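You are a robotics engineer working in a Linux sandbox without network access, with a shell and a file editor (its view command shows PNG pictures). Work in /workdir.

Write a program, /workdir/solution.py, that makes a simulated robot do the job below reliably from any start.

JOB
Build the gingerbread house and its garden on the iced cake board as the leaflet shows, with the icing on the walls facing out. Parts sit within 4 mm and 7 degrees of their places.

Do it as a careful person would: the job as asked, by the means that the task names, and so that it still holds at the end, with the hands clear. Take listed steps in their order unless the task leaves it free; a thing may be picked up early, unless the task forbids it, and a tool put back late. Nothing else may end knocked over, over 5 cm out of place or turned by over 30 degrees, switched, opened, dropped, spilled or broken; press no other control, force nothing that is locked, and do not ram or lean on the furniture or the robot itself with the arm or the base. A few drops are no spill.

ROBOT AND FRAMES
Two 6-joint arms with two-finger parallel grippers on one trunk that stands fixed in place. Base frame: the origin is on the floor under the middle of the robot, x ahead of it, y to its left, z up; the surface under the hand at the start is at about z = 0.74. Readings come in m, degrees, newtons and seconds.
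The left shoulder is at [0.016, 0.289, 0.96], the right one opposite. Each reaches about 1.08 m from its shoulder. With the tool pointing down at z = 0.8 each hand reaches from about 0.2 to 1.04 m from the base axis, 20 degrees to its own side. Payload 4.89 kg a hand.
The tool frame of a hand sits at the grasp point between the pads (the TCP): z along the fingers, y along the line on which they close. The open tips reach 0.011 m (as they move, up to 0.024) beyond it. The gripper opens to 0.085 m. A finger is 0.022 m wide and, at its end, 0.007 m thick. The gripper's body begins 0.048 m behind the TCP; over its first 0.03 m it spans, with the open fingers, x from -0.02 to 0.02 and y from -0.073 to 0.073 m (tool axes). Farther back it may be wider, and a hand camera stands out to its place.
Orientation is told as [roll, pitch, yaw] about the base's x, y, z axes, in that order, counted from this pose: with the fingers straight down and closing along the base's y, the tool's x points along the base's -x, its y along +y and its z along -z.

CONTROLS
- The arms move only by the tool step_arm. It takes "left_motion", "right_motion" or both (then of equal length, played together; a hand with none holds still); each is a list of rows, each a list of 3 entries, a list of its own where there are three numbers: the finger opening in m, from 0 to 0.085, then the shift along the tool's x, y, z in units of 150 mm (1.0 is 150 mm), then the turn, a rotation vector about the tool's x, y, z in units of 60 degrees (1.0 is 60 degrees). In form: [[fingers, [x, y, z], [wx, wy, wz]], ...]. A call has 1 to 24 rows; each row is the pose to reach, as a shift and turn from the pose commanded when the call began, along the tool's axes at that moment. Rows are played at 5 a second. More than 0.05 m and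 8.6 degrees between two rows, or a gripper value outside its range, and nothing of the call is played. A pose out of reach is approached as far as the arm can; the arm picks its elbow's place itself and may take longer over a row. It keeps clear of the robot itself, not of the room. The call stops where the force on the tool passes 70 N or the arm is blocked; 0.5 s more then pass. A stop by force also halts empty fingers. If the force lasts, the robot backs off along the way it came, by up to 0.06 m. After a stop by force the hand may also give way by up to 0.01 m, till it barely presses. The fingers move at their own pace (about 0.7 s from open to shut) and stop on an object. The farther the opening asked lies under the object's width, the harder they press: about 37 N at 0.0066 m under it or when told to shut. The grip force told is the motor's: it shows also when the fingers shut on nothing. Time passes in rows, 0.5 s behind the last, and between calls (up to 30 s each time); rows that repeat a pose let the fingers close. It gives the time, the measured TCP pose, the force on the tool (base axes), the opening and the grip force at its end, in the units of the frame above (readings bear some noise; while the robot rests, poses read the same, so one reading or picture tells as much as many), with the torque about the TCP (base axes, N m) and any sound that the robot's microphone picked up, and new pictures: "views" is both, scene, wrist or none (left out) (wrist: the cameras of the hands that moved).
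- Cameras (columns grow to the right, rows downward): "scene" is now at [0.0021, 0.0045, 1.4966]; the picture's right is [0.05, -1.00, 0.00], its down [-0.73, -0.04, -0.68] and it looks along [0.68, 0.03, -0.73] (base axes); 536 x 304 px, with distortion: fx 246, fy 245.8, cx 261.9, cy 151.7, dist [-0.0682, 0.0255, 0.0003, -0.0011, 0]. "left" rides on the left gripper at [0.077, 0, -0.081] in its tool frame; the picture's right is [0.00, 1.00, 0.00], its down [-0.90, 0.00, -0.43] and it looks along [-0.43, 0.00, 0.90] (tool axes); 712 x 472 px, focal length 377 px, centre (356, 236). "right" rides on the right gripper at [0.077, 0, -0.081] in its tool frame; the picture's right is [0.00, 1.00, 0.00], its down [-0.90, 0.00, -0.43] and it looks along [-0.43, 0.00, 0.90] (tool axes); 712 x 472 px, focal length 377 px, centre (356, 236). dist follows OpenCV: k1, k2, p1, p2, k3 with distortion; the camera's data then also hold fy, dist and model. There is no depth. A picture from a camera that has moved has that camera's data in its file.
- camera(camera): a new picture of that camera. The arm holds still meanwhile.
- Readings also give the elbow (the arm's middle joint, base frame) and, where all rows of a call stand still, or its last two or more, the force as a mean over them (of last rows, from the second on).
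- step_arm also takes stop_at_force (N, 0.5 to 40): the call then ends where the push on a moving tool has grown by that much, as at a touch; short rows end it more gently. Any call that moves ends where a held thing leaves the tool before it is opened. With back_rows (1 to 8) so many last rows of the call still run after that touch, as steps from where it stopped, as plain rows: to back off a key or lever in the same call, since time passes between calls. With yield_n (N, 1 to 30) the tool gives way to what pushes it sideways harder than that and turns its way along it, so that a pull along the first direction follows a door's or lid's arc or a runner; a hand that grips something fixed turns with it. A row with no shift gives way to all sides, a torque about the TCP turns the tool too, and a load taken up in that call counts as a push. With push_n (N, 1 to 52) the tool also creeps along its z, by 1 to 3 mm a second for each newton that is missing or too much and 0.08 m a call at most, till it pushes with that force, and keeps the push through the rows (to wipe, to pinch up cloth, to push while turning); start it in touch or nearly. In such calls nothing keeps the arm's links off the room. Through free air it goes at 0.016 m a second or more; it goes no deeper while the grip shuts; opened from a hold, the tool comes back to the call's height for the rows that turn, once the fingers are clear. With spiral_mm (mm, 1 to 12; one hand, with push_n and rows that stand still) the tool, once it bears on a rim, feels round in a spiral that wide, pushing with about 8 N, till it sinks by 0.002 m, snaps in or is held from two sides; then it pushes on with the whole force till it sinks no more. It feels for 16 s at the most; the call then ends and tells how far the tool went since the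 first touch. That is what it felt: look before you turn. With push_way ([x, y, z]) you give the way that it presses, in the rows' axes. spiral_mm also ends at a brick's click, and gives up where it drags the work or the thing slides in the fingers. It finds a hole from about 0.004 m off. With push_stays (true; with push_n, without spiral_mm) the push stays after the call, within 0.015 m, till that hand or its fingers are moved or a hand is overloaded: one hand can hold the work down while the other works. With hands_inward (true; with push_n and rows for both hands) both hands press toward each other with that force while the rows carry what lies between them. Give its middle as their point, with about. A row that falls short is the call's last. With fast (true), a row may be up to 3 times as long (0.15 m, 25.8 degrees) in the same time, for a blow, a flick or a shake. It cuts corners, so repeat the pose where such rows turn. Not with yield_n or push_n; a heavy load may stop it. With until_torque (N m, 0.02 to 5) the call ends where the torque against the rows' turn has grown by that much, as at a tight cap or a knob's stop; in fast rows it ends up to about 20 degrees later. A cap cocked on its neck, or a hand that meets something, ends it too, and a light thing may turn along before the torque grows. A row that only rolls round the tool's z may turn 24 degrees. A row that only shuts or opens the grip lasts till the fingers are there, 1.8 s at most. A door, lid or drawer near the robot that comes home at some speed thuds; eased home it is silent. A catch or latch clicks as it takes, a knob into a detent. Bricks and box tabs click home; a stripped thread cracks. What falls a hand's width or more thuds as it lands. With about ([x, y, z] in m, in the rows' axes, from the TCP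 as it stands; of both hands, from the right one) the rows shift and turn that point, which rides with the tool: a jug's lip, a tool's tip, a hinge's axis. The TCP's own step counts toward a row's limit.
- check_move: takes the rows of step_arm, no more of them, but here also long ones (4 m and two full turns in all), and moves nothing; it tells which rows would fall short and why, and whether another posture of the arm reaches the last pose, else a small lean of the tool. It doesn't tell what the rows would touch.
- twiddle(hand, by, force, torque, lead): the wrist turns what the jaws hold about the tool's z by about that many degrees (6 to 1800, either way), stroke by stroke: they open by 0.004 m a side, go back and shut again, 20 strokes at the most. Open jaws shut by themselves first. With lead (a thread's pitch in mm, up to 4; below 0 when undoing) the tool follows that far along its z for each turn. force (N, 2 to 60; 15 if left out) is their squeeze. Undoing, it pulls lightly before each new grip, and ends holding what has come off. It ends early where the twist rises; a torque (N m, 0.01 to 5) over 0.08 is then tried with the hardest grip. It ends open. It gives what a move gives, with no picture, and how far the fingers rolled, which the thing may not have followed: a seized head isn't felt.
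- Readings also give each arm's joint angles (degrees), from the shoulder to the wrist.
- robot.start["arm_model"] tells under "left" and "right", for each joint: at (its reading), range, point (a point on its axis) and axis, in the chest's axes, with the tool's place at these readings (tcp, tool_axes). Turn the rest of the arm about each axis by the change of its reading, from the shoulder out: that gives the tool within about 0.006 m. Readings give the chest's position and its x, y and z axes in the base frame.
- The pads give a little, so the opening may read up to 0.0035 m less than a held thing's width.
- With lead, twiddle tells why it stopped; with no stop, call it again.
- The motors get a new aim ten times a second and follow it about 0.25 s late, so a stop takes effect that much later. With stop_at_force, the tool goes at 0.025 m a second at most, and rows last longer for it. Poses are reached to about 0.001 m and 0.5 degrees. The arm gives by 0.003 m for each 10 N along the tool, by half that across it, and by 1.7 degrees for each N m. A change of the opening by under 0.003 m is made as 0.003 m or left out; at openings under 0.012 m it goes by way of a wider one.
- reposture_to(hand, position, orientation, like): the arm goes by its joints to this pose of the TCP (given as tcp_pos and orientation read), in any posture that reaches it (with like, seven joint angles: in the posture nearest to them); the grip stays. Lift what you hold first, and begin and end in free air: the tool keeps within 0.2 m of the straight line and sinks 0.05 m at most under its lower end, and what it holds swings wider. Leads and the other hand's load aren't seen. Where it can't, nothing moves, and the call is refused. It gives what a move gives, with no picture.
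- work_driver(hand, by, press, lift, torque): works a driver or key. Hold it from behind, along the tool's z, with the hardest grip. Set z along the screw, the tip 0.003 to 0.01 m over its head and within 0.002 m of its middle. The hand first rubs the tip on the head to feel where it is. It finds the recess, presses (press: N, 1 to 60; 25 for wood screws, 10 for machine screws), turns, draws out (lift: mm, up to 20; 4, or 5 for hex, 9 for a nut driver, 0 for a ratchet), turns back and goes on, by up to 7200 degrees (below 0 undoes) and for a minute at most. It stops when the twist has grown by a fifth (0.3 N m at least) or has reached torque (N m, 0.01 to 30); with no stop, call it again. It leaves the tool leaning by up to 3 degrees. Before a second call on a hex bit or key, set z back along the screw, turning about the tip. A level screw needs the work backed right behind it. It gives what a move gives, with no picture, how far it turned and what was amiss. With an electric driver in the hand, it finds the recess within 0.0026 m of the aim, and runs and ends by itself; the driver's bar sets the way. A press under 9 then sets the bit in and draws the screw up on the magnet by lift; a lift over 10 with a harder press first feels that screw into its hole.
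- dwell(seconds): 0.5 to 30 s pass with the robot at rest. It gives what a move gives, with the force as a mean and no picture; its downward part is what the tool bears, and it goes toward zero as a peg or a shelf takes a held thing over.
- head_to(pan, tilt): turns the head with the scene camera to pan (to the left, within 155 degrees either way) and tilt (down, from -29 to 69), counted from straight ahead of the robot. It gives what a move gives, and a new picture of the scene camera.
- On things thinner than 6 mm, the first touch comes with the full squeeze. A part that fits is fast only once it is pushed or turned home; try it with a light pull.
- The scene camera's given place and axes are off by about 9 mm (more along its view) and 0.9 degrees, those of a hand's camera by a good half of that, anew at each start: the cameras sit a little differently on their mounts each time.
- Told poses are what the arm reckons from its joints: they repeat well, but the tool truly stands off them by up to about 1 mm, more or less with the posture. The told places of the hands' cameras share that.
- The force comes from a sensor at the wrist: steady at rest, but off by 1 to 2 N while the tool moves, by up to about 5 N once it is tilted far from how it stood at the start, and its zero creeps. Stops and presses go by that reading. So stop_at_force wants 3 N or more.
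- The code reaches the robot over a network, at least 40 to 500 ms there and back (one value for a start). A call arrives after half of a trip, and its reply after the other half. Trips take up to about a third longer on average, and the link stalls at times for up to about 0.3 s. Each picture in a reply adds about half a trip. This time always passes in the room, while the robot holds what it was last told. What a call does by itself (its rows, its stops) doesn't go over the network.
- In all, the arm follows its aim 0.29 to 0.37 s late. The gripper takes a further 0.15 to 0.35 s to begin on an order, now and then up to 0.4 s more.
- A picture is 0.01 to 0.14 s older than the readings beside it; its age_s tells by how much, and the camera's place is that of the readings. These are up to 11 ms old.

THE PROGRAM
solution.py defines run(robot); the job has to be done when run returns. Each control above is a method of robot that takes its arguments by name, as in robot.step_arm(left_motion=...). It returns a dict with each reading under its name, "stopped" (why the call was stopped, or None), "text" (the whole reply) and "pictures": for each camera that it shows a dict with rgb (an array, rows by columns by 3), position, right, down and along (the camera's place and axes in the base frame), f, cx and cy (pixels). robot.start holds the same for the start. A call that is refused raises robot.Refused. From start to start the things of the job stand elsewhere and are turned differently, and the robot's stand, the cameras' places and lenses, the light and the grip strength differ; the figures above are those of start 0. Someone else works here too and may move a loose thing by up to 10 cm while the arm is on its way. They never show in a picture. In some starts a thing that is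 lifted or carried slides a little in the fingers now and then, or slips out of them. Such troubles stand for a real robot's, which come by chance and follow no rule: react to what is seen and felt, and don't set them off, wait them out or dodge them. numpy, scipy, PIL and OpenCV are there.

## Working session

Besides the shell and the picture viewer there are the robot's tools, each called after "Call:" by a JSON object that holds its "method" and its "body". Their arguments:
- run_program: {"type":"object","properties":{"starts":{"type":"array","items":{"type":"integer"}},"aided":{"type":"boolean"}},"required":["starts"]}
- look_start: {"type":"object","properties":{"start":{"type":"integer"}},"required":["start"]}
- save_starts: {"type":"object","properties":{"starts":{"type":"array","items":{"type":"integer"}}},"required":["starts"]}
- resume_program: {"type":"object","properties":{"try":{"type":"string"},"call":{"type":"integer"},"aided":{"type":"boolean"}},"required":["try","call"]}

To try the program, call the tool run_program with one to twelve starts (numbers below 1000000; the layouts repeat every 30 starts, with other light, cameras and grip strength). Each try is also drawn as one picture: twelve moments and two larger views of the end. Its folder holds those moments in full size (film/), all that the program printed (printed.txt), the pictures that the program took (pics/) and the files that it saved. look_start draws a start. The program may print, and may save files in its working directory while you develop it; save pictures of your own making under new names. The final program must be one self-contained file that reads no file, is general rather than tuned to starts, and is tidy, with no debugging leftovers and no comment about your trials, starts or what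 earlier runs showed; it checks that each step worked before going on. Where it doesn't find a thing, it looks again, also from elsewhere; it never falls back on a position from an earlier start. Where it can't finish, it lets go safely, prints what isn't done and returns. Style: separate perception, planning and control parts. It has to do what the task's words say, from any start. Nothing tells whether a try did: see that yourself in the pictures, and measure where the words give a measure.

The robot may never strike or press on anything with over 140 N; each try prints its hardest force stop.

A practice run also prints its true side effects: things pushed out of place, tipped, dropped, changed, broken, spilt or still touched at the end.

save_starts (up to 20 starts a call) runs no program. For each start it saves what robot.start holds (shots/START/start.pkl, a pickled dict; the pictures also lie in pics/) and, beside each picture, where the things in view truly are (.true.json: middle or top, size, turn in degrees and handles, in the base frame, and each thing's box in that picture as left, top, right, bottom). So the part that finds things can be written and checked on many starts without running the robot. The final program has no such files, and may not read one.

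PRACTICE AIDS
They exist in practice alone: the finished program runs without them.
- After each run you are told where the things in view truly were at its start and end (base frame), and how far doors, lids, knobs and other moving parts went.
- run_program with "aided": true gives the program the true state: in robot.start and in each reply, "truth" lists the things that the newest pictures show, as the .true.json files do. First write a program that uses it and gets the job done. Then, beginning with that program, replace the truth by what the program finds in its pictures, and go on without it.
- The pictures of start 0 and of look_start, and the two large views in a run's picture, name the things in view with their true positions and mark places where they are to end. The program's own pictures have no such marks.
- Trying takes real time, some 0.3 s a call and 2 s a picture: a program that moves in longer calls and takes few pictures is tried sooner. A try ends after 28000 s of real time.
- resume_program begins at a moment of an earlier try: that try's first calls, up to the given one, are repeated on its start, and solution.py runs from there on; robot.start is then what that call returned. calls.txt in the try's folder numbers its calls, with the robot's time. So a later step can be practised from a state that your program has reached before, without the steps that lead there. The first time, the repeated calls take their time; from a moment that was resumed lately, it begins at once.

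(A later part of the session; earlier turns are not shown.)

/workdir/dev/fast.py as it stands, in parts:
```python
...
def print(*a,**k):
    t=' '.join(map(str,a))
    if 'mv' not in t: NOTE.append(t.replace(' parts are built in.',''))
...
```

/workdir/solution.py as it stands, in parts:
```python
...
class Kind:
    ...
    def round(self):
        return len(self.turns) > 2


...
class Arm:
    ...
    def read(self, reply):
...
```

Call:
{"method": "run_program", "body": {"starts": [200,205,186,187,188,189,190,193,213,230,241,206]}}

```text
start 200: the program ran to its end; ended at 896 s after 435 calls; force stops 0; side effects: none; picture: runs/033_start200/film.png
truly, at the start (base frame, m): iced cake board middle [0.491, 0.122, 0.752], turned -5.0 degrees; side wall middle [0.476, 0.433, 0.781], turned -87.0 degrees; side wall middle [0.526, 0.435, 0.781], turned -87.0 degrees; door gable middle [0.586, 0.439, 0.799], turned -87.0 degrees; window gable middle [0.646, 0.443, 0.799], turned -87.0 degrees; roof panel middle [0.404, 0.428, 0.761], turned -87.0 degrees; roof panel middle [0.465, -0.276, 0.761], turned -101.0 degrees; chocolate ridge bar middle [0.44, 0.28, 0.763], turned 84.0 degrees; gumdrop middle [0.545, -0.28, 0.777], turned -90.0 degrees; gumdrop middle [0.545, -0.13, 0.777], turned -90.0 degrees; gumdrop middle [0.545, -0.23, 0.777], turned -90.0 degrees; wafer chimney middle [0.545, -0.18, 0.785], turned -90.0 degrees; swirl lollipop middle [0.546, -0.33, 0.794], turned -90.0 degrees; low tree half middle [0.61, -0.145, 0.78], turned -90.0 degrees; tall tree half middle [0.66, -0.145, 0.789], turned -90.0 degrees; low tree half middle [0.61, -0.23, 0.78], turned -90.0 degrees
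truly, at the end (base frame, m): iced cake board middle [0.491, 0.122, 0.752], turned -5.0 degrees; side wall middle [0.449, 0.154, 0.779], turned -96.0 degrees; side wall middle [0.538, 0.146, 0.779], turned 84.0 degrees; door gable middle [0.49, 0.105, 0.797], turned -5.0 degrees; window gable middle [0.498, 0.195, 0.797], turned 175.0 degrees; roof panel middle [0.443, 0.155, 0.825], turned -96.0 degrees; roof panel middle [0.545, 0.145, 0.825], turned 84.0 degrees; chocolate ridge bar middle [0.494, 0.151, 0.846], turned -5.0 degrees; gumdrop middle [0.49, 0.103, 0.863], turned -66.0 degrees; gumdrop middle [0.492, 0.135, 0.863], turned -66.0 degrees; gumdrop middle [0.496, 0.166, 0.863], turned -66.0 degrees; wafer chimney middle [0.498, 0.198, 0.871], turned -65.0 degrees; swirl lollipop middle [0.607, 0.039, 0.789], turned -5.0 degrees; low tree half middle [0.604, 0.139, 0.778], turned -5.0 degrees; tall tree half middle [0.382, 0.16, 0.787], turned -95.0 degrees; low tree half middle [0.382, 0.16, 0.778], turned -5.0 degrees
18 of 18 parts are built in.

start 205: the program ran to its end; ended at 846 s after 446 calls; force stops 0; side effects: none; picture: runs/033_start205/film.png
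truly, at the start (base frame, m): iced cake board middle [0.686, 0.035, 0.752], turned -89.0 degrees; side wall middle [0.637, 0.376, 0.781], turned -89.0 degrees; side wall middle [0.687, 0.377, 0.781], turned -89.0 degrees; door gable middle [0.747, 0.378, 0.799], turned -89.0 degrees; window gable middle [0.807, 0.379, 0.799], turned -89.0 degrees; roof panel middle [0.547, 0.314, 0.761], turned -180.0 degrees; roof panel middle [0.59, -0.28, 0.761], turned -90.0 degrees; chocolate ridge bar middle [0.664, 0.252, 0.763], turned -89.0 degrees; gumdrop middle [0.695, -0.33, 0.777], turned -90.0 degrees; gumdrop middle [0.695, -0.18, 0.777], turned -90.0 degrees; gumdrop middle [0.695, -0.28, 0.777], turned -90.0 degrees; wafer chimney middle [0.695, -0.23, 0.785], turned -90.0 degrees; swirl lollipop middle [0.696, -0.38, 0.794], turned -90.0 degrees; low tree half middle [0.76, -0.195, 0.78], turned -90.0 degrees; tall tree half middle [0.81, -0.195, 0.789], turned -90.0 degrees; low tree half middle [0.76, -0.28, 0.78], turned -90.0 degrees
truly, at the end (base frame, m): iced cake board middle [0.686, 0.035, 0.752], turned -89.0 degrees; side wall middle [0.713, 0.08, 0.779], turned -178.0 degrees; side wall middle [0.716, -0.009, 0.779], turned 1.0 degrees; door gable middle [0.67, 0.034, 0.797], turned -88.0 degrees; window gable middle [0.76, 0.037, 0.797], turned -88.0 degrees; roof panel middle [0.714, 0.087, 0.825], turned -178.0 degrees; roof panel middle [0.717, -0.016, 0.825], turned 2.0 degrees; chocolate ridge bar middle [0.714, 0.036, 0.846], turned -88.0 degrees; gumdrop middle [0.667, 0.034, 0.863], turned -28.0 degrees; gumdrop middle [0.698, 0.034, 0.863], turned -58.0 degrees; gumdrop middle [0.73, 0.036, 0.863], turned -58.0 degrees; wafer chimney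 middle [0.764, 0.036, 0.871], turned -58.0 degrees; swirl lollipop middle [0.618, -0.088, 0.789], turned -88.0 degrees; low tree half middle [0.711, 0.147, 0.778], turned -89.0 degrees; tall tree half middle [0.711, 0.148, 0.787], turned 2.0 degrees; low tree half middle [0.717, -0.076, 0.778], turned -88.0 degrees
Trouble: the roof panel isn't where it was.
18 of 18 parts are built in.

start 186: the program ran to its end; ended at 813 s after 437 calls; force stops 0; side effects: none; picture: runs/033_start186/film.png
truly, at the start (base frame, m): iced cake board middle [0.565, 0.016, 0.752], turned -90.0 degrees; side wall middle [0.535, 0.383, 0.781], turned -94.0 degrees; side wall middle [0.585, 0.38, 0.781], turned -94.0 degrees; door gable middle [0.645, 0.376, 0.799], turned -94.0 degrees; window gable middle [0.705, 0.372, 0.799], turned -94.0 degrees; roof panel middle [0.414, 0.345, 0.761], turned 80.0 degrees; roof panel middle [0.509, -0.228, 0.761], turned 94.0 degrees; chocolate ridge bar middle [0.552, 0.257, 0.763], turned -94.0 degrees; gumdrop middle [0.595, -0.33, 0.777], turned -90.0 degrees; gumdrop middle [0.595, -0.18, 0.777], turned -90.0 degrees; gumdrop middle [0.595, -0.28, 0.777], turned -90.0 degrees; wafer chimney middle [0.595, -0.23, 0.785], turned -90.0 degrees; swirl lollipop middle [0.596, -0.38, 0.794], turned -90.0 degrees; low tree half middle [0.66, -0.195, 0.78], turned -90.0 degrees; tall tree half middle [0.71, -0.195, 0.789], turned -90.0 degrees; low tree half middle [0.66, -0.28, 0.78], turned -90.0 degrees
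truly, at the end (base frame, m): iced cake board middle [0.565, 0.016, 0.752], turned -90.0 degrees; side wall middle [0.593, 0.061, 0.779], turned 180.0 degrees; side wall middle [0.594, -0.029, 0.779], turned 0.0 degrees; door gable middle [0.548, 0.016, 0.797], turned -90.0 degrees; window gable middle [0.638, 0.016, 0.797], turned -90.0 degrees; roof panel middle [0.593, 0.067, 0.825], turned -180.0 degrees; roof panel middle [0.593, -0.035, 0.825], turned 0.0 degrees; chocolate ridge bar middle [0.594, 0.016, 0.846], turned -90.0 degrees; gumdrop middle [0.546, 0.015, 0.863], turned -30.0 degrees; gumdrop middle [0.577, 0.015, 0.863], turned -60.0 degrees; gumdrop middle [0.61, 0.015, 0.863], turned -59.0 degrees; wafer chimney middle [0.642, 0.015, 0.871], turned -60.0 degrees; swirl lollipop middle [0.495, -0.108, 0.789], turned -90.0 degrees; low tree half middle [0.593, 0.128, 0.778], turned -90.0 degrees; tall tree half middle [0.593, 0.127, 0.787], turned 0.0 degrees; low tree half middle [0.593, -0.096, 0.778], turned -90.0 degrees
18 of 18 parts are built in.

start 187: the program ran to its end; ended at 1002 s after 429 calls; force stops 0; side effects: none; picture: runs/033_start187/film.png
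truly, at the start (base frame, m): iced cake board middle [0.553, 0.082, 0.752], turned -88.0 degrees; side wall middle [0.521, 0.426, 0.781], turned -88.0 degrees; side wall middle [0.571, 0.427, 0.781], turned -88.0 degrees; door gable middle [0.631, 0.429, 0.799], turned -88.0 degrees; window gable middle [0.691, 0.431, 0.799], turned -88.0 degrees; roof panel middle [0.448, 0.424, 0.761], turned -88.0 degrees; roof panel middle [0.492, -0.331, 0.761], turned -147.0 degrees; chocolate ridge bar middle [0.598, 0.305, 0.763], turned -123.0 degrees; gumdrop middle [0.595, -0.28, 0.777], turned -90.0 degrees; gumdrop middle [0.595, -0.13, 0.777], turned -90.0 degrees; gumdrop middle [0.595, -0.23, 0.777], turned -90.0 degrees; wafer chimney middle [0.595, -0.18, 0.785], turned -90.0 degrees; swirl lollipop middle [0.596, -0.33, 0.794], turned -90.0 degrees; low tree half middle [0.66, -0.145, 0.78], turned -90.0 degrees; tall tree half middle [0.71, -0.145, 0.789], turned -90.0 degrees; low tree half middle [0.66, -0.23, 0.78], turned -90.0 degrees
truly, at the end (base frame, m): iced cake board middle [0.553, 0.082, 0.752], turned -88.0 degrees; side wall middle [0.579, 0.128, 0.779], turned -178.0 degrees; side wall middle [0.583, 0.038, 0.779], turned 2.0 degrees; door gable middle [0.536, 0.081, 0.797], turned -87.0 degrees; window gable middle [0.626, 0.085, 0.797], turned -87.0 degrees; roof panel middle [0.579, 0.134, 0.825], turned -178.0 degrees; roof panel middle [0.583, 0.032, 0.825], turned 2.0 degrees; chocolate ridge bar middle [0.582, 0.082, 0.846], turned 93.0 degrees; gumdrop middle [0.534, 0.08, 0.863], turned -27.0 degrees; gumdrop middle [0.566, 0.081, 0.863], turned -57.0 degrees; gumdrop middle [0.598, 0.083, 0.863], turned -57.0 degrees; wafer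 chimney middle [0.63, 0.085, 0.871], turned -58.0 degrees; swirl lollipop middle [0.486, -0.04, 0.789], turned -88.0 degrees; low tree half middle [0.576, 0.195, 0.778], turned -88.0 degrees; tall tree half middle [0.586, -0.029, 0.787], turned -178.0 degrees; low tree half middle [0.586, -0.029, 0.778], turned -88.0 degrees
Trouble: the ridge bar isn't where it was.
18 of 18 parts are built in.

start 188: the program ran to its end; ended at 909 s after 444 calls; force stops 0; side effects: none; picture: runs/033_start188/film.png
truly, at the start (base frame, m): iced cake board middle [0.642, 0.03, 0.752], turned 80.0 degrees; side wall middle [0.64, 0.375, 0.781], turned -90.0 degrees; side wall middle [0.69, 0.375, 0.781], turned -90.0 degrees; door gable middle [0.75, 0.375, 0.799], turned -90.0 degrees; window gable middle [0.81, 0.375, 0.799], turned -90.0 degrees; roof panel middle [0.552, 0.451, 0.761], turned -87.0 degrees; roof panel middle [0.59, -0.28, 0.761], turned -90.0 degrees; chocolate ridge bar middle [0.665, 0.25, 0.763], turned -90.0 degrees; gumdrop middle [0.695, -0.33, 0.777], turned -90.0 degrees; gumdrop middle [0.695, -0.18, 0.777], turned -90.0 degrees; gumdrop middle [0.695, -0.28, 0.777], turned -90.0 degrees; wafer chimney middle [0.695, -0.23, 0.785], turned -90.0 degrees; swirl lollipop middle [0.696, -0.38, 0.794], turned -90.0 degrees; low tree half middle [0.76, -0.195, 0.78], turned -90.0 degrees; tall tree half middle [0.81, -0.195, 0.789], turned -90.0 degrees; low tree half middle [0.76, -0.28, 0.78], turned -90.0 degrees
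truly, at the end (base frame, m): iced cake board middle [0.642, 0.03, 0.752], turned 80.0 degrees; side wall middle [0.607, -0.009, 0.779], turned -10.0 degrees; side wall middle [0.622, 0.079, 0.779], turned 169.0 degrees; door gable middle [0.658, 0.027, 0.797], turned 80.0 degrees; window gable middle [0.57, 0.044, 0.797], turned -100.0 degrees; roof panel middle [0.623, 0.086, 0.825], turned 169.0 degrees; roof panel middle [0.605, -0.015, 0.825], turned -11.0 degrees; chocolate ridge bar middle [0.614, 0.035, 0.846], turned -101.0 degrees; gumdrop middle [0.661, 0.026, 0.863], turned -41.0 degrees; gumdrop middle [0.629, 0.032, 0.863], turned -71.0 degrees; gumdrop middle [0.598, 0.038, 0.863], turned -71.0 degrees; wafer chimney middle [0.567, 0.044, 0.871], turned -71.0 degrees; swirl lollipop middle [0.734, 0.136, 0.789], turned -100.0 degrees; low tree half middle [0.594, -0.076, 0.778], turned -101.0 degrees; tall tree half middle [0.635, 0.146, 0.787], turned -11.0 degrees; low tree half middle [0.635, 0.146, 0.778], turned -101.0 degrees
18 of 18 parts are built in.

start 189: the program ran to its end; ended at 894 s after 427 calls; force stops 0; side effects: none; picture: runs/033_start189/film.png
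truly, at the start (base frame, m): iced cake board middle [0.585, 0.027, 0.752], turned -89.0 degrees; side wall middle [0.537, 0.377, 0.781], turned -85.0 degrees; side wall middle [0.587, 0.382, 0.781], turned -85.0 degrees; door gable middle [0.647, 0.387, 0.799], turned -85.0 degrees; window gable middle [0.707, 0.392, 0.799], turned -85.0 degrees; roof panel middle [0.443, 0.384, 0.761], turned 113.0 degrees; roof panel middle [0.49, -0.28, 0.761], turned -90.0 degrees; chocolate ridge bar middle [0.573, 0.255, 0.763], turned -85.0 degrees; gumdrop middle [0.595, -0.33, 0.777], turned -90.0 degrees; gumdrop middle [0.595, -0.18, 0.777], turned -90.0 degrees; gumdrop middle [0.595, -0.28, 0.777], turned -90.0 degrees; wafer chimney middle [0.595, -0.23, 0.785], turned -90.0 degrees; swirl lollipop middle [0.596, -0.38, 0.794], turned -90.0 degrees; low tree half middle [0.66, -0.195, 0.78], turned -90.0 degrees; tall tree half middle [0.71, -0.195, 0.789], turned -90.0 degrees; low tree half middle [0.66, -0.28, 0.78], turned -90.0 degrees
truly, at the end (base frame, m): iced cake board middle [0.585, 0.027, 0.752], turned -89.0 degrees; side wall middle [0.612, 0.073, 0.779], turned -179.0 degrees; side wall middle [0.613, -0.017, 0.779], turned 1.0 degrees; door gable middle [0.567, 0.028, 0.797], turned -89.0 degrees; window gable middle [0.658, 0.029, 0.797], turned -89.0 degrees; roof panel middle [0.613, 0.079, 0.825], turned -179.0 degrees; roof panel middle [0.613, -0.023, 0.825], turned 1.0 degrees; chocolate ridge bar middle [0.613, 0.028, 0.846], turned -89.0 degrees; gumdrop middle [0.565, 0.028, 0.863], turned -29.0 degrees; gumdrop middle [0.597, 0.027, 0.863], turned -59.0 degrees; gumdrop middle [0.629, 0.028, 0.863], turned -59.0 degrees; wafer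 chimney middle [0.661, 0.03, 0.871], turned -59.0 degrees; swirl lollipop middle [0.519, -0.097, 0.789], turned -89.0 degrees; low tree half middle [0.611, 0.14, 0.778], turned -89.0 degrees; tall tree half middle [0.611, 0.141, 0.787], turned 1.0 degrees; low tree half middle [0.614, -0.085, 0.778], turned -89.0 degrees
18 of 18 parts are built in.

start 190: the program ran to its end; ended at 801 s after 424 calls; force stops 0; side effects: none; picture: runs/033_start190/film.png
truly, at the start (base frame, m): iced cake board middle [0.594, 0.081, 0.752], turned -84.0 degrees; side wall middle [0.54, 0.425, 0.781], turned -90.0 degrees; side wall middle [0.59, 0.425, 0.781], turned -90.0 degrees; door gable middle [0.65, 0.425, 0.799], turned -90.0 degrees; window gable middle [0.71, 0.425, 0.799], turned -90.0 degrees; roof panel middle [0.455, 0.455, 0.761], turned 95.0 degrees; roof panel middle [0.49, -0.23, 0.761], turned -90.0 degrees; chocolate ridge bar middle [0.565, 0.3, 0.763], turned -90.0 degrees; gumdrop middle [0.595, -0.28, 0.777], turned -90.0 degrees; gumdrop middle [0.595, -0.13, 0.777], turned -90.0 degrees; gumdrop middle [0.595, -0.23, 0.777], turned -90.0 degrees; wafer chimney middle [0.595, -0.18, 0.785], turned -90.0 degrees; swirl lollipop middle [0.596, -0.33, 0.794], turned -90.0 degrees; low tree half middle [0.66, -0.145, 0.78], turned -90.0 degrees; tall tree half middle [0.71, -0.145, 0.789], turned -90.0 degrees; low tree half middle [0.66, -0.23, 0.78], turned -90.0 degrees
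truly, at the end (base frame, m): iced cake board middle [0.594, 0.081, 0.752], turned -84.0 degrees; side wall middle [0.616, 0.129, 0.779], turned -174.0 degrees; side wall middle [0.625, 0.039, 0.779], turned 6.0 degrees; door gable middle [0.576, 0.08, 0.797], turned -84.0 degrees; window gable middle [0.666, 0.088, 0.797], turned -84.0 degrees; roof panel middle [0.616, 0.135, 0.825], turned -175.0 degrees; roof panel middle [0.625, 0.033, 0.825], turned 5.0 degrees; chocolate ridge bar middle [0.621, 0.084, 0.846], turned -84.0 degrees; gumdrop middle [0.573, 0.079, 0.863], turned -25.0 degrees; gumdrop middle [0.605, 0.082, 0.863], turned -54.0 degrees; gumdrop middle [0.636, 0.085, 0.863], turned -54.0 degrees; wafer chimney middle [0.668, 0.089, 0.871], turned -85.0 degrees; swirl lollipop middle [0.535, -0.049, 0.789], turned -84.0 degrees; low tree half middle [0.611, 0.195, 0.778], turned -84.0 degrees; tall tree half middle [0.633, -0.026, 0.787], turned -174.0 degrees; low tree half middle [0.633, -0.027, 0.778], turned -84.0 degrees
18 of 18 parts are built in.

start 193: the program ran to its end; ended at 905 s after 423 calls; force stops 0; side effects: none; picture: runs/033_start193/film.png
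truly, at the start (base frame, m): iced cake board middle [0.575, 0.037, 0.752], turned -177.0 degrees; side wall middle [0.517, 0.361, 0.781], turned -90.0 degrees; side wall middle [0.567, 0.362, 0.781], turned -90.0 degrees; door gable middle [0.627, 0.362, 0.799], turned -90.0 degrees; window gable middle [0.687, 0.362, 0.799], turned -90.0 degrees; roof panel middle [0.425, 0.387, 0.761], turned -61.0 degrees; roof panel middle [0.49, -0.28, 0.761], turned -90.0 degrees; chocolate ridge bar middle [0.62, 0.23, 0.763], turned -89.0 degrees; gumdrop middle [0.595, -0.33, 0.777], turned -90.0 degrees; gumdrop middle [0.595, -0.18, 0.777], turned -90.0 degrees; gumdrop middle [0.595, -0.28, 0.777], turned -90.0 degrees; wafer chimney middle [0.595, -0.23, 0.785], turned -90.0 degrees; swirl lollipop middle [0.596, -0.38, 0.794], turned -90.0 degrees; low tree half middle [0.66, -0.195, 0.78], turned -90.0 degrees; tall tree half middle [0.71, -0.195, 0.789], turned -90.0 degrees; low tree half middle [0.66, -0.28, 0.78], turned -90.0 degrees
truly, at the end (base frame, m): iced cake board middle [0.575, 0.037, 0.752], turned -177.0 degrees; side wall middle [0.621, 0.011, 0.779], turned 93.0 degrees; side wall middle [0.531, 0.007, 0.779], turned -87.0 degrees; door gable middle [0.574, 0.054, 0.797], turned -177.0 degrees; window gable middle [0.578, -0.036, 0.797], turned -177.0 degrees; roof panel middle [0.627, 0.012, 0.825], turned 93.0 degrees; roof panel middle [0.525, 0.007, 0.825], turned -87.0 degrees; chocolate ridge bar middle [0.576, 0.008, 0.846], turned -177.0 degrees; gumdrop middle [0.574, 0.056, 0.863], turned -57.0 degrees; gumdrop middle [0.575, 0.024, 0.863], turned -57.0 degrees; gumdrop middle [0.576, -0.008, 0.863], turned -57.0 degrees; wafer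 chimney middle [0.578, -0.039, 0.871], turned -87.0 degrees; swirl lollipop middle [0.448, 0.1, 0.789], turned 2.0 degrees; low tree half middle [0.688, 0.015, 0.778], turned 2.0 degrees; tall tree half middle [0.687, 0.014, 0.787], turned -88.0 degrees; low tree half middle [0.465, 0.004, 0.778], turned 3.0 degrees
18 of 18 parts are built in.

start 213: the program ran to its end; ended at 867 s after 435 calls; force stops 0; side effects: none; picture: runs/033_start213/film.png
truly, at the start (base frame, m): iced cake board middle [0.687, -0.085, 0.752], turned 90.0 degrees; side wall middle [0.623, 0.286, 0.781], turned -93.0 degrees; side wall middle [0.673, 0.284, 0.781], turned -93.0 degrees; door gable middle [0.733, 0.281, 0.799], turned -93.0 degrees; window gable middle [0.793, 0.278, 0.799], turned -93.0 degrees; roof panel middle [0.55, 0.29, 0.761], turned -93.0 degrees; roof panel middle [0.596, -0.435, 0.761], turned -176.0 degrees; chocolate ridge bar middle [0.567, 0.158, 0.763], turned -62.0 degrees; gumdrop middle [0.695, -0.43, 0.777], turned -90.0 degrees; gumdrop middle [0.695, -0.28, 0.777], turned -90.0 degrees; gumdrop middle [0.695, -0.38, 0.777], turned -90.0 degrees; wafer chimney middle [0.695, -0.33, 0.785], turned -90.0 degrees; swirl lollipop middle [0.696, -0.48, 0.794], turned -90.0 degrees; low tree half middle [0.76, -0.295, 0.78], turned -90.0 degrees; tall tree half middle [0.81, -0.295, 0.789], turned -90.0 degrees; low tree half middle [0.76, -0.38, 0.78], turned -90.0 degrees
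truly, at the end (base frame, m): iced cake board middle [0.687, -0.085, 0.752], turned 90.0 degrees; side wall middle [0.659, -0.129, 0.779], turned 0.0 degrees; side wall middle [0.658, -0.039, 0.779], turned -180.0 degrees; door gable middle [0.704, -0.084, 0.797], turned 90.0 degrees; window gable middle [0.613, -0.085, 0.797], turned -90.0 degrees; roof panel middle [0.658, -0.033, 0.825], turned -180.0 degrees; roof panel middle [0.659, -0.135, 0.825], turned 0.0 degrees; chocolate ridge bar middle [0.659, -0.084, 0.846], turned -90.0 degrees; gumdrop middle [0.707, -0.084, 0.863], turned -30.0 degrees; gumdrop middle [0.675, -0.085, 0.863], turned -61.0 degrees; gumdrop middle [0.643, -0.085, 0.863], turned -60.0 degrees; wafer chimney middle [0.612, -0.085, 0.871], turned -60.0 degrees; swirl lollipop middle [0.757, 0.036, 0.789], turned -90.0 degrees; low tree half middle [0.659, -0.196, 0.778], turned -90.0 degrees; tall tree half middle [0.66, -0.196, 0.787], turned 0.0 degrees; low tree half middle [0.659, 0.027, 0.778], turned -90.0 degrees
18 of 18 parts are built in.

start 230: the program ran to its end; ended at 853 s after 423 calls; force stops 0; side effects: none; picture: runs/033_start230/film.png
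truly, at the start (base frame, m): iced cake board middle [0.491, 0.122, 0.752], turned -5.0 degrees; side wall middle [0.476, 0.433, 0.781], turned -87.0 degrees; side wall middle [0.526, 0.436, 0.781], turned -87.0 degrees; door gable middle [0.586, 0.439, 0.799], turned -87.0 degrees; window gable middle [0.646, 0.443, 0.799], turned -87.0 degrees; roof panel middle [0.403, 0.428, 0.761], turned -87.0 degrees; roof panel middle [0.465, -0.276, 0.761], turned -101.0 degrees; chocolate ridge bar middle [0.44, 0.28, 0.763], turned 84.0 degrees; gumdrop middle [0.545, -0.28, 0.777], turned -90.0 degrees; gumdrop middle [0.545, -0.13, 0.777], turned -90.0 degrees; gumdrop middle [0.545, -0.23, 0.777], turned -90.0 degrees; wafer chimney middle [0.545, -0.18, 0.785], turned -90.0 degrees; swirl lollipop middle [0.546, -0.33, 0.794], turned -90.0 degrees; low tree half middle [0.61, -0.145, 0.78], turned -90.0 degrees; tall tree half middle [0.66, -0.145, 0.789], turned -90.0 degrees; low tree half middle [0.61, -0.23, 0.78], turned -90.0 degrees
truly, at the end (base frame, m): iced cake board middle [0.491, 0.122, 0.752], turned -5.0 degrees; side wall middle [0.449, 0.153, 0.779], turned -96.0 degrees; side wall middle [0.538, 0.145, 0.779], turned 85.0 degrees; door gable middle [0.49, 0.104, 0.797], turned -5.0 degrees; window gable middle [0.498, 0.194, 0.797], turned 175.0 degrees; roof panel middle [0.443, 0.154, 0.825], turned -95.0 degrees; roof panel middle [0.545, 0.145, 0.825], turned 85.0 degrees; chocolate ridge bar middle [0.494, 0.149, 0.846], turned -5.0 degrees; gumdrop middle [0.491, 0.101, 0.863], turned -66.0 degrees; gumdrop middle [0.492, 0.133, 0.863], turned -65.0 degrees; gumdrop middle [0.496, 0.165, 0.863], turned -66.0 degrees; wafer chimney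 middle [0.497, 0.198, 0.871], turned -66.0 degrees; swirl lollipop middle [0.608, 0.04, 0.789], turned -5.0 degrees; low tree half middle [0.605, 0.139, 0.778], turned -5.0 degrees; tall tree half middle [0.381, 0.16, 0.787], turned -96.0 degrees; low tree half middle [0.382, 0.16, 0.778], turned -5.0 degrees
18 of 18 parts are built in.

start 241: the program ran to its end; ended at 934 s after 449 calls; force stops 0; side effects: none; picture: runs/033_start241/film.png
truly, at the start (base frame, m): iced cake board middle [0.711, 0.103, 0.752], turned -2.0 degrees; side wall middle [0.678, 0.405, 0.781], turned -90.0 degrees; side wall middle [0.728, 0.405, 0.781], turned -90.0 degrees; door gable middle [0.788, 0.405, 0.799], turned -90.0 degrees; window gable middle [0.848, 0.405, 0.799], turned -90.0 degrees; roof panel middle [0.605, 0.405, 0.761], turned -90.0 degrees; roof panel middle [0.659, -0.205, 0.761], turned 83.0 degrees; chocolate ridge bar middle [0.788, 0.282, 0.763], turned 110.0 degrees; gumdrop middle [0.745, -0.28, 0.777], turned -90.0 degrees; gumdrop middle [0.745, -0.13, 0.777], turned -90.0 degrees; gumdrop middle [0.745, -0.23, 0.777], turned -90.0 degrees; wafer chimney middle [0.745, -0.18, 0.785], turned -90.0 degrees; swirl lollipop middle [0.746, -0.33, 0.794], turned -90.0 degrees; low tree half middle [0.81, -0.145, 0.78], turned -90.0 degrees; tall tree half middle [0.86, -0.145, 0.789], turned -90.0 degrees; low tree half middle [0.81, -0.23, 0.78], turned -90.0 degrees
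truly, at the end (base frame, m): iced cake board middle [0.711, 0.103, 0.752], turned -2.0 degrees; side wall middle [0.667, 0.133, 0.779], turned -91.0 degrees; side wall middle [0.757, 0.13, 0.779], turned 89.0 degrees; door gable middle [0.711, 0.087, 0.797], turned -2.0 degrees; window gable middle [0.713, 0.176, 0.797], turned 178.0 degrees; roof panel middle [0.661, 0.133, 0.825], turned -92.0 degrees; roof panel middle [0.763, 0.129, 0.825], turned 88.0 degrees; chocolate ridge bar middle [0.712, 0.132, 0.846], turned -2.0 degrees; gumdrop middle [0.71, 0.084, 0.863], turned -61.0 degrees; gumdrop middle [0.711, 0.116, 0.863], turned -62.0 degrees; gumdrop middle [0.713, 0.147, 0.863], turned -62.0 degrees; wafer chimney middle [0.713, 0.181, 0.871], turned -63.0 degrees; swirl lollipop middle [0.829, 0.028, 0.789], turned -2.0 degrees; low tree half middle [0.824, 0.128, 0.778], turned -2.0 degrees; tall tree half middle [0.823, 0.128, 0.787], turned -92.0 degrees; low tree half middle [0.599, 0.134, 0.778], turned -2.0 degrees
18 of 18 parts are built in.

start 206: the program ran to its end; ended at 976 s after 431 calls; force stops 0; side effects: none; picture: runs/033_start206/film.png
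truly, at the start (base frame, m): iced cake board middle [0.544, 0.08, 0.752], turned -91.0 degrees; side wall middle [0.485, 0.453, 0.781], turned -92.0 degrees; side wall middle [0.535, 0.451, 0.781], turned -92.0 degrees; door gable middle [0.595, 0.449, 0.799], turned -92.0 degrees; window gable middle [0.655, 0.447, 0.799], turned -92.0 degrees; roof panel middle [0.379, 0.424, 0.761], turned -4.0 degrees; roof panel middle [0.441, -0.277, 0.761], turned 85.0 degrees; chocolate ridge bar middle [0.546, 0.328, 0.763], turned 108.0 degrees; gumdrop middle [0.534, -0.283, 0.777], turned -89.0 degrees; gumdrop middle [0.531, -0.133, 0.777], turned -89.0 degrees; gumdrop middle [0.533, -0.233, 0.777], turned -89.0 degrees; wafer chimney middle [0.532, -0.183, 0.785], turned -89.0 degrees; swirl lollipop middle [0.536, -0.333, 0.794], turned -89.0 degrees; low tree half middle [0.596, -0.147, 0.78], turned -89.0 degrees; tall tree half middle [0.646, -0.146, 0.789], turned -89.0 degrees; low tree half middle [0.598, -0.232, 0.78], turned -89.0 degrees
truly, at the end (base frame, m): iced cake board middle [0.544, 0.08, 0.752], turned -91.0 degrees; side wall middle [0.573, 0.124, 0.779], turned 179.0 degrees; side wall middle [0.572, 0.034, 0.779], turned -1.0 degrees; door gable middle [0.527, 0.08, 0.797], turned -91.0 degrees; window gable middle [0.617, 0.078, 0.797], turned -91.0 degrees; roof panel middle [0.574, 0.13, 0.825], turned 179.0 degrees; roof panel middle [0.572, 0.028, 0.825], turned -1.0 degrees; chocolate ridge bar middle [0.573, 0.08, 0.846], turned 89.0 degrees; gumdrop middle [0.525, 0.08, 0.863], turned -30.0 degrees; gumdrop middle [0.557, 0.079, 0.863], turned -61.0 degrees; gumdrop middle [0.589, 0.08, 0.863], turned -60.0 degrees; wafer chimney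 middle [0.621, 0.08, 0.871], turned -61.0 degrees; swirl lollipop middle [0.471, -0.038, 0.789], turned -92.0 degrees; low tree half middle [0.575, 0.191, 0.778], turned -91.0 degrees; tall tree half middle [0.57, -0.034, 0.787], turned -1.0 degrees; low tree half middle [0.57, -0.033, 0.778], turned -91.0 degrees
18 of 18 parts are built in.
```

```bash
cd /workdir && md5sum solution.py && wc -l solution.py && python3 -c "
import ast;ast.parse(open('solution.py').read());print('parses')"
grep -nE "open\(|pickle|truth|imwrite|\.save\(|np\.load|import " solution.py | head -20
ls runs | grep '^033' ; ls runs/033_start205
python3 - <<'E'
import numpy as np
d={200:((.491,.122,-5),(.607,.039)),205:((.686,.035,-89),(.618,-.088)),186:((.565,.016,-90),(.495,-.108)),187:((.553,.082,-88),(.486,-.040)),188:((.642,.030,80),(.734,.136)),189:((.585,.027,-89),(.519,-.097)),190:((.594,.081,-84),(.535,-.049)),193:((.575,.037,-177),(.448,.100)),213:((.687,-.085,90),(.757,.036)),230:((.491,.122,-5),(.608,.040)),241:((.711,.103,-2),(.829,.028)),206:((.544,.080,-91),(.471,-.038))}
for k,((x,y,a),(u,v)) in d.items():
    a=np.radians(a);R=np.array([[np.cos(a),-np.sin(a)],[np.sin(a),np.cos(a)]])
    p=R.T@(np.array([u-x,v-y]))*1000
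    print(k,p.round(1),np.linalg.norm(p-[122,-70]).round(1))
E
```

```text
f7c2593cc5eeef5f4fd18bcacfb475e8  solution.py
2074 solution.py
parses
11:import functools
12:import itertools
13:from dataclasses import dataclass
15:import cv2
16:import numpy as np
17:from scipy import ndimage
18:from scipy.spatial import ConvexHull, cKDTree
19:from scipy.spatial.distance import cdist
20:from scipy.spatial.transform import Rotation
033_start186
033_start187
033_start188
033_start189
033_start190
033_start193
033_start200
033_start205
033_start206
033_start213
033_start230
033_start241
calls.txt
film
film.png
pics
printed.txt
solution.py
200 [122.8 -72.6] 2.7
205 [121.8 -70.1] 0.2
186 [124. -70.] 2.0
187 [119.6 -71.2] 2.7
188 [120.4 -72.2] 2.7
189 [122.8 -68.2] 2.0
190 [123.1 -72.3] 2.5
193 [123.5 -69.6] 1.6
213 [121. -70.] 1.0
230 [123.7 -71.5] 2.3
241 [120.5 -70.8] 1.7
206 [119.3 -70.9] 2.9
```

View /workdir/runs/033_start205/film.png

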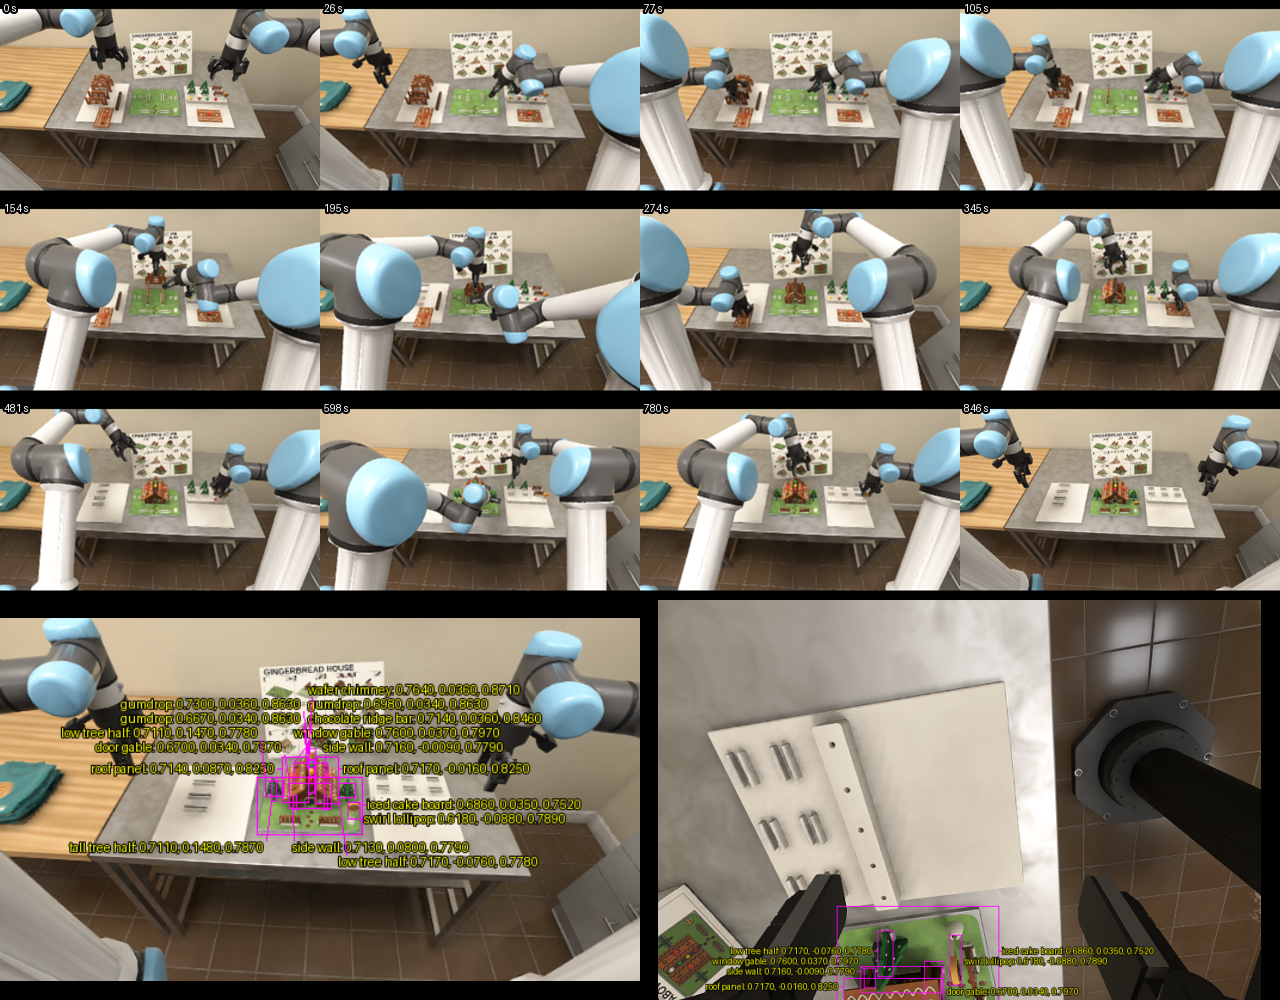

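View /workdir/runs/033_start187/film.png

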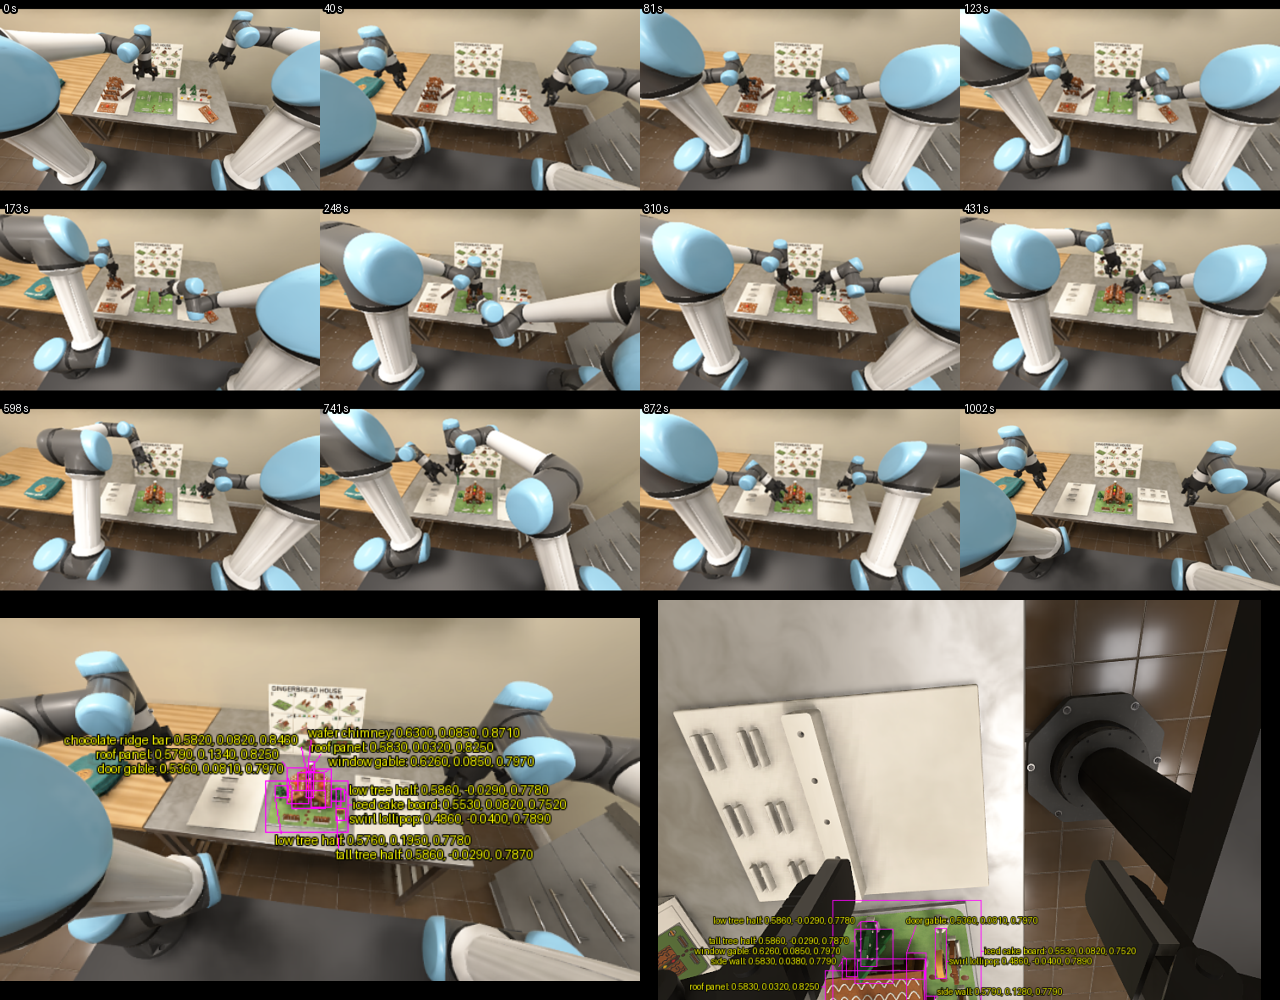

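```bash
cd /workdir && for d in runs/033_start*; do echo "$d $(md5sum < $d/solution.py | cut -c1-8): $(tr '\n' '|' < $d/printed.txt | cut -c1-260)"; done
```

```text
runs/033_start186 f7c2593c: 18 of 18 parts are built in.|
runs/033_start187 f7c2593c: Trouble: the ridge bar isn't where it was.|18 of 18 parts are built in.|
runs/033_start188 f7c2593c: 18 of 18 parts are built in.|
runs/033_start189 f7c2593c: 18 of 18 parts are built in.|
runs/033_start190 f7c2593c: 18 of 18 parts are built in.|
runs/033_start193 f7c2593c: 18 of 18 parts are built in.|
runs/033_start200 f7c2593c: 18 of 18 parts are built in.|
runs/033_start205 f7c2593c: Trouble: the roof panel isn't where it was.|18 of 18 parts are built in.|
runs/033_start206 f7c2593c: 18 of 18 parts are built in.|
runs/033_start213 f7c2593c: 18 of 18 parts are built in.|
runs/033_start230 f7c2593c: 18 of 18 parts are built in.|
runs/033_start241 f7c2593c: 18 of 18 parts are built in.|
```

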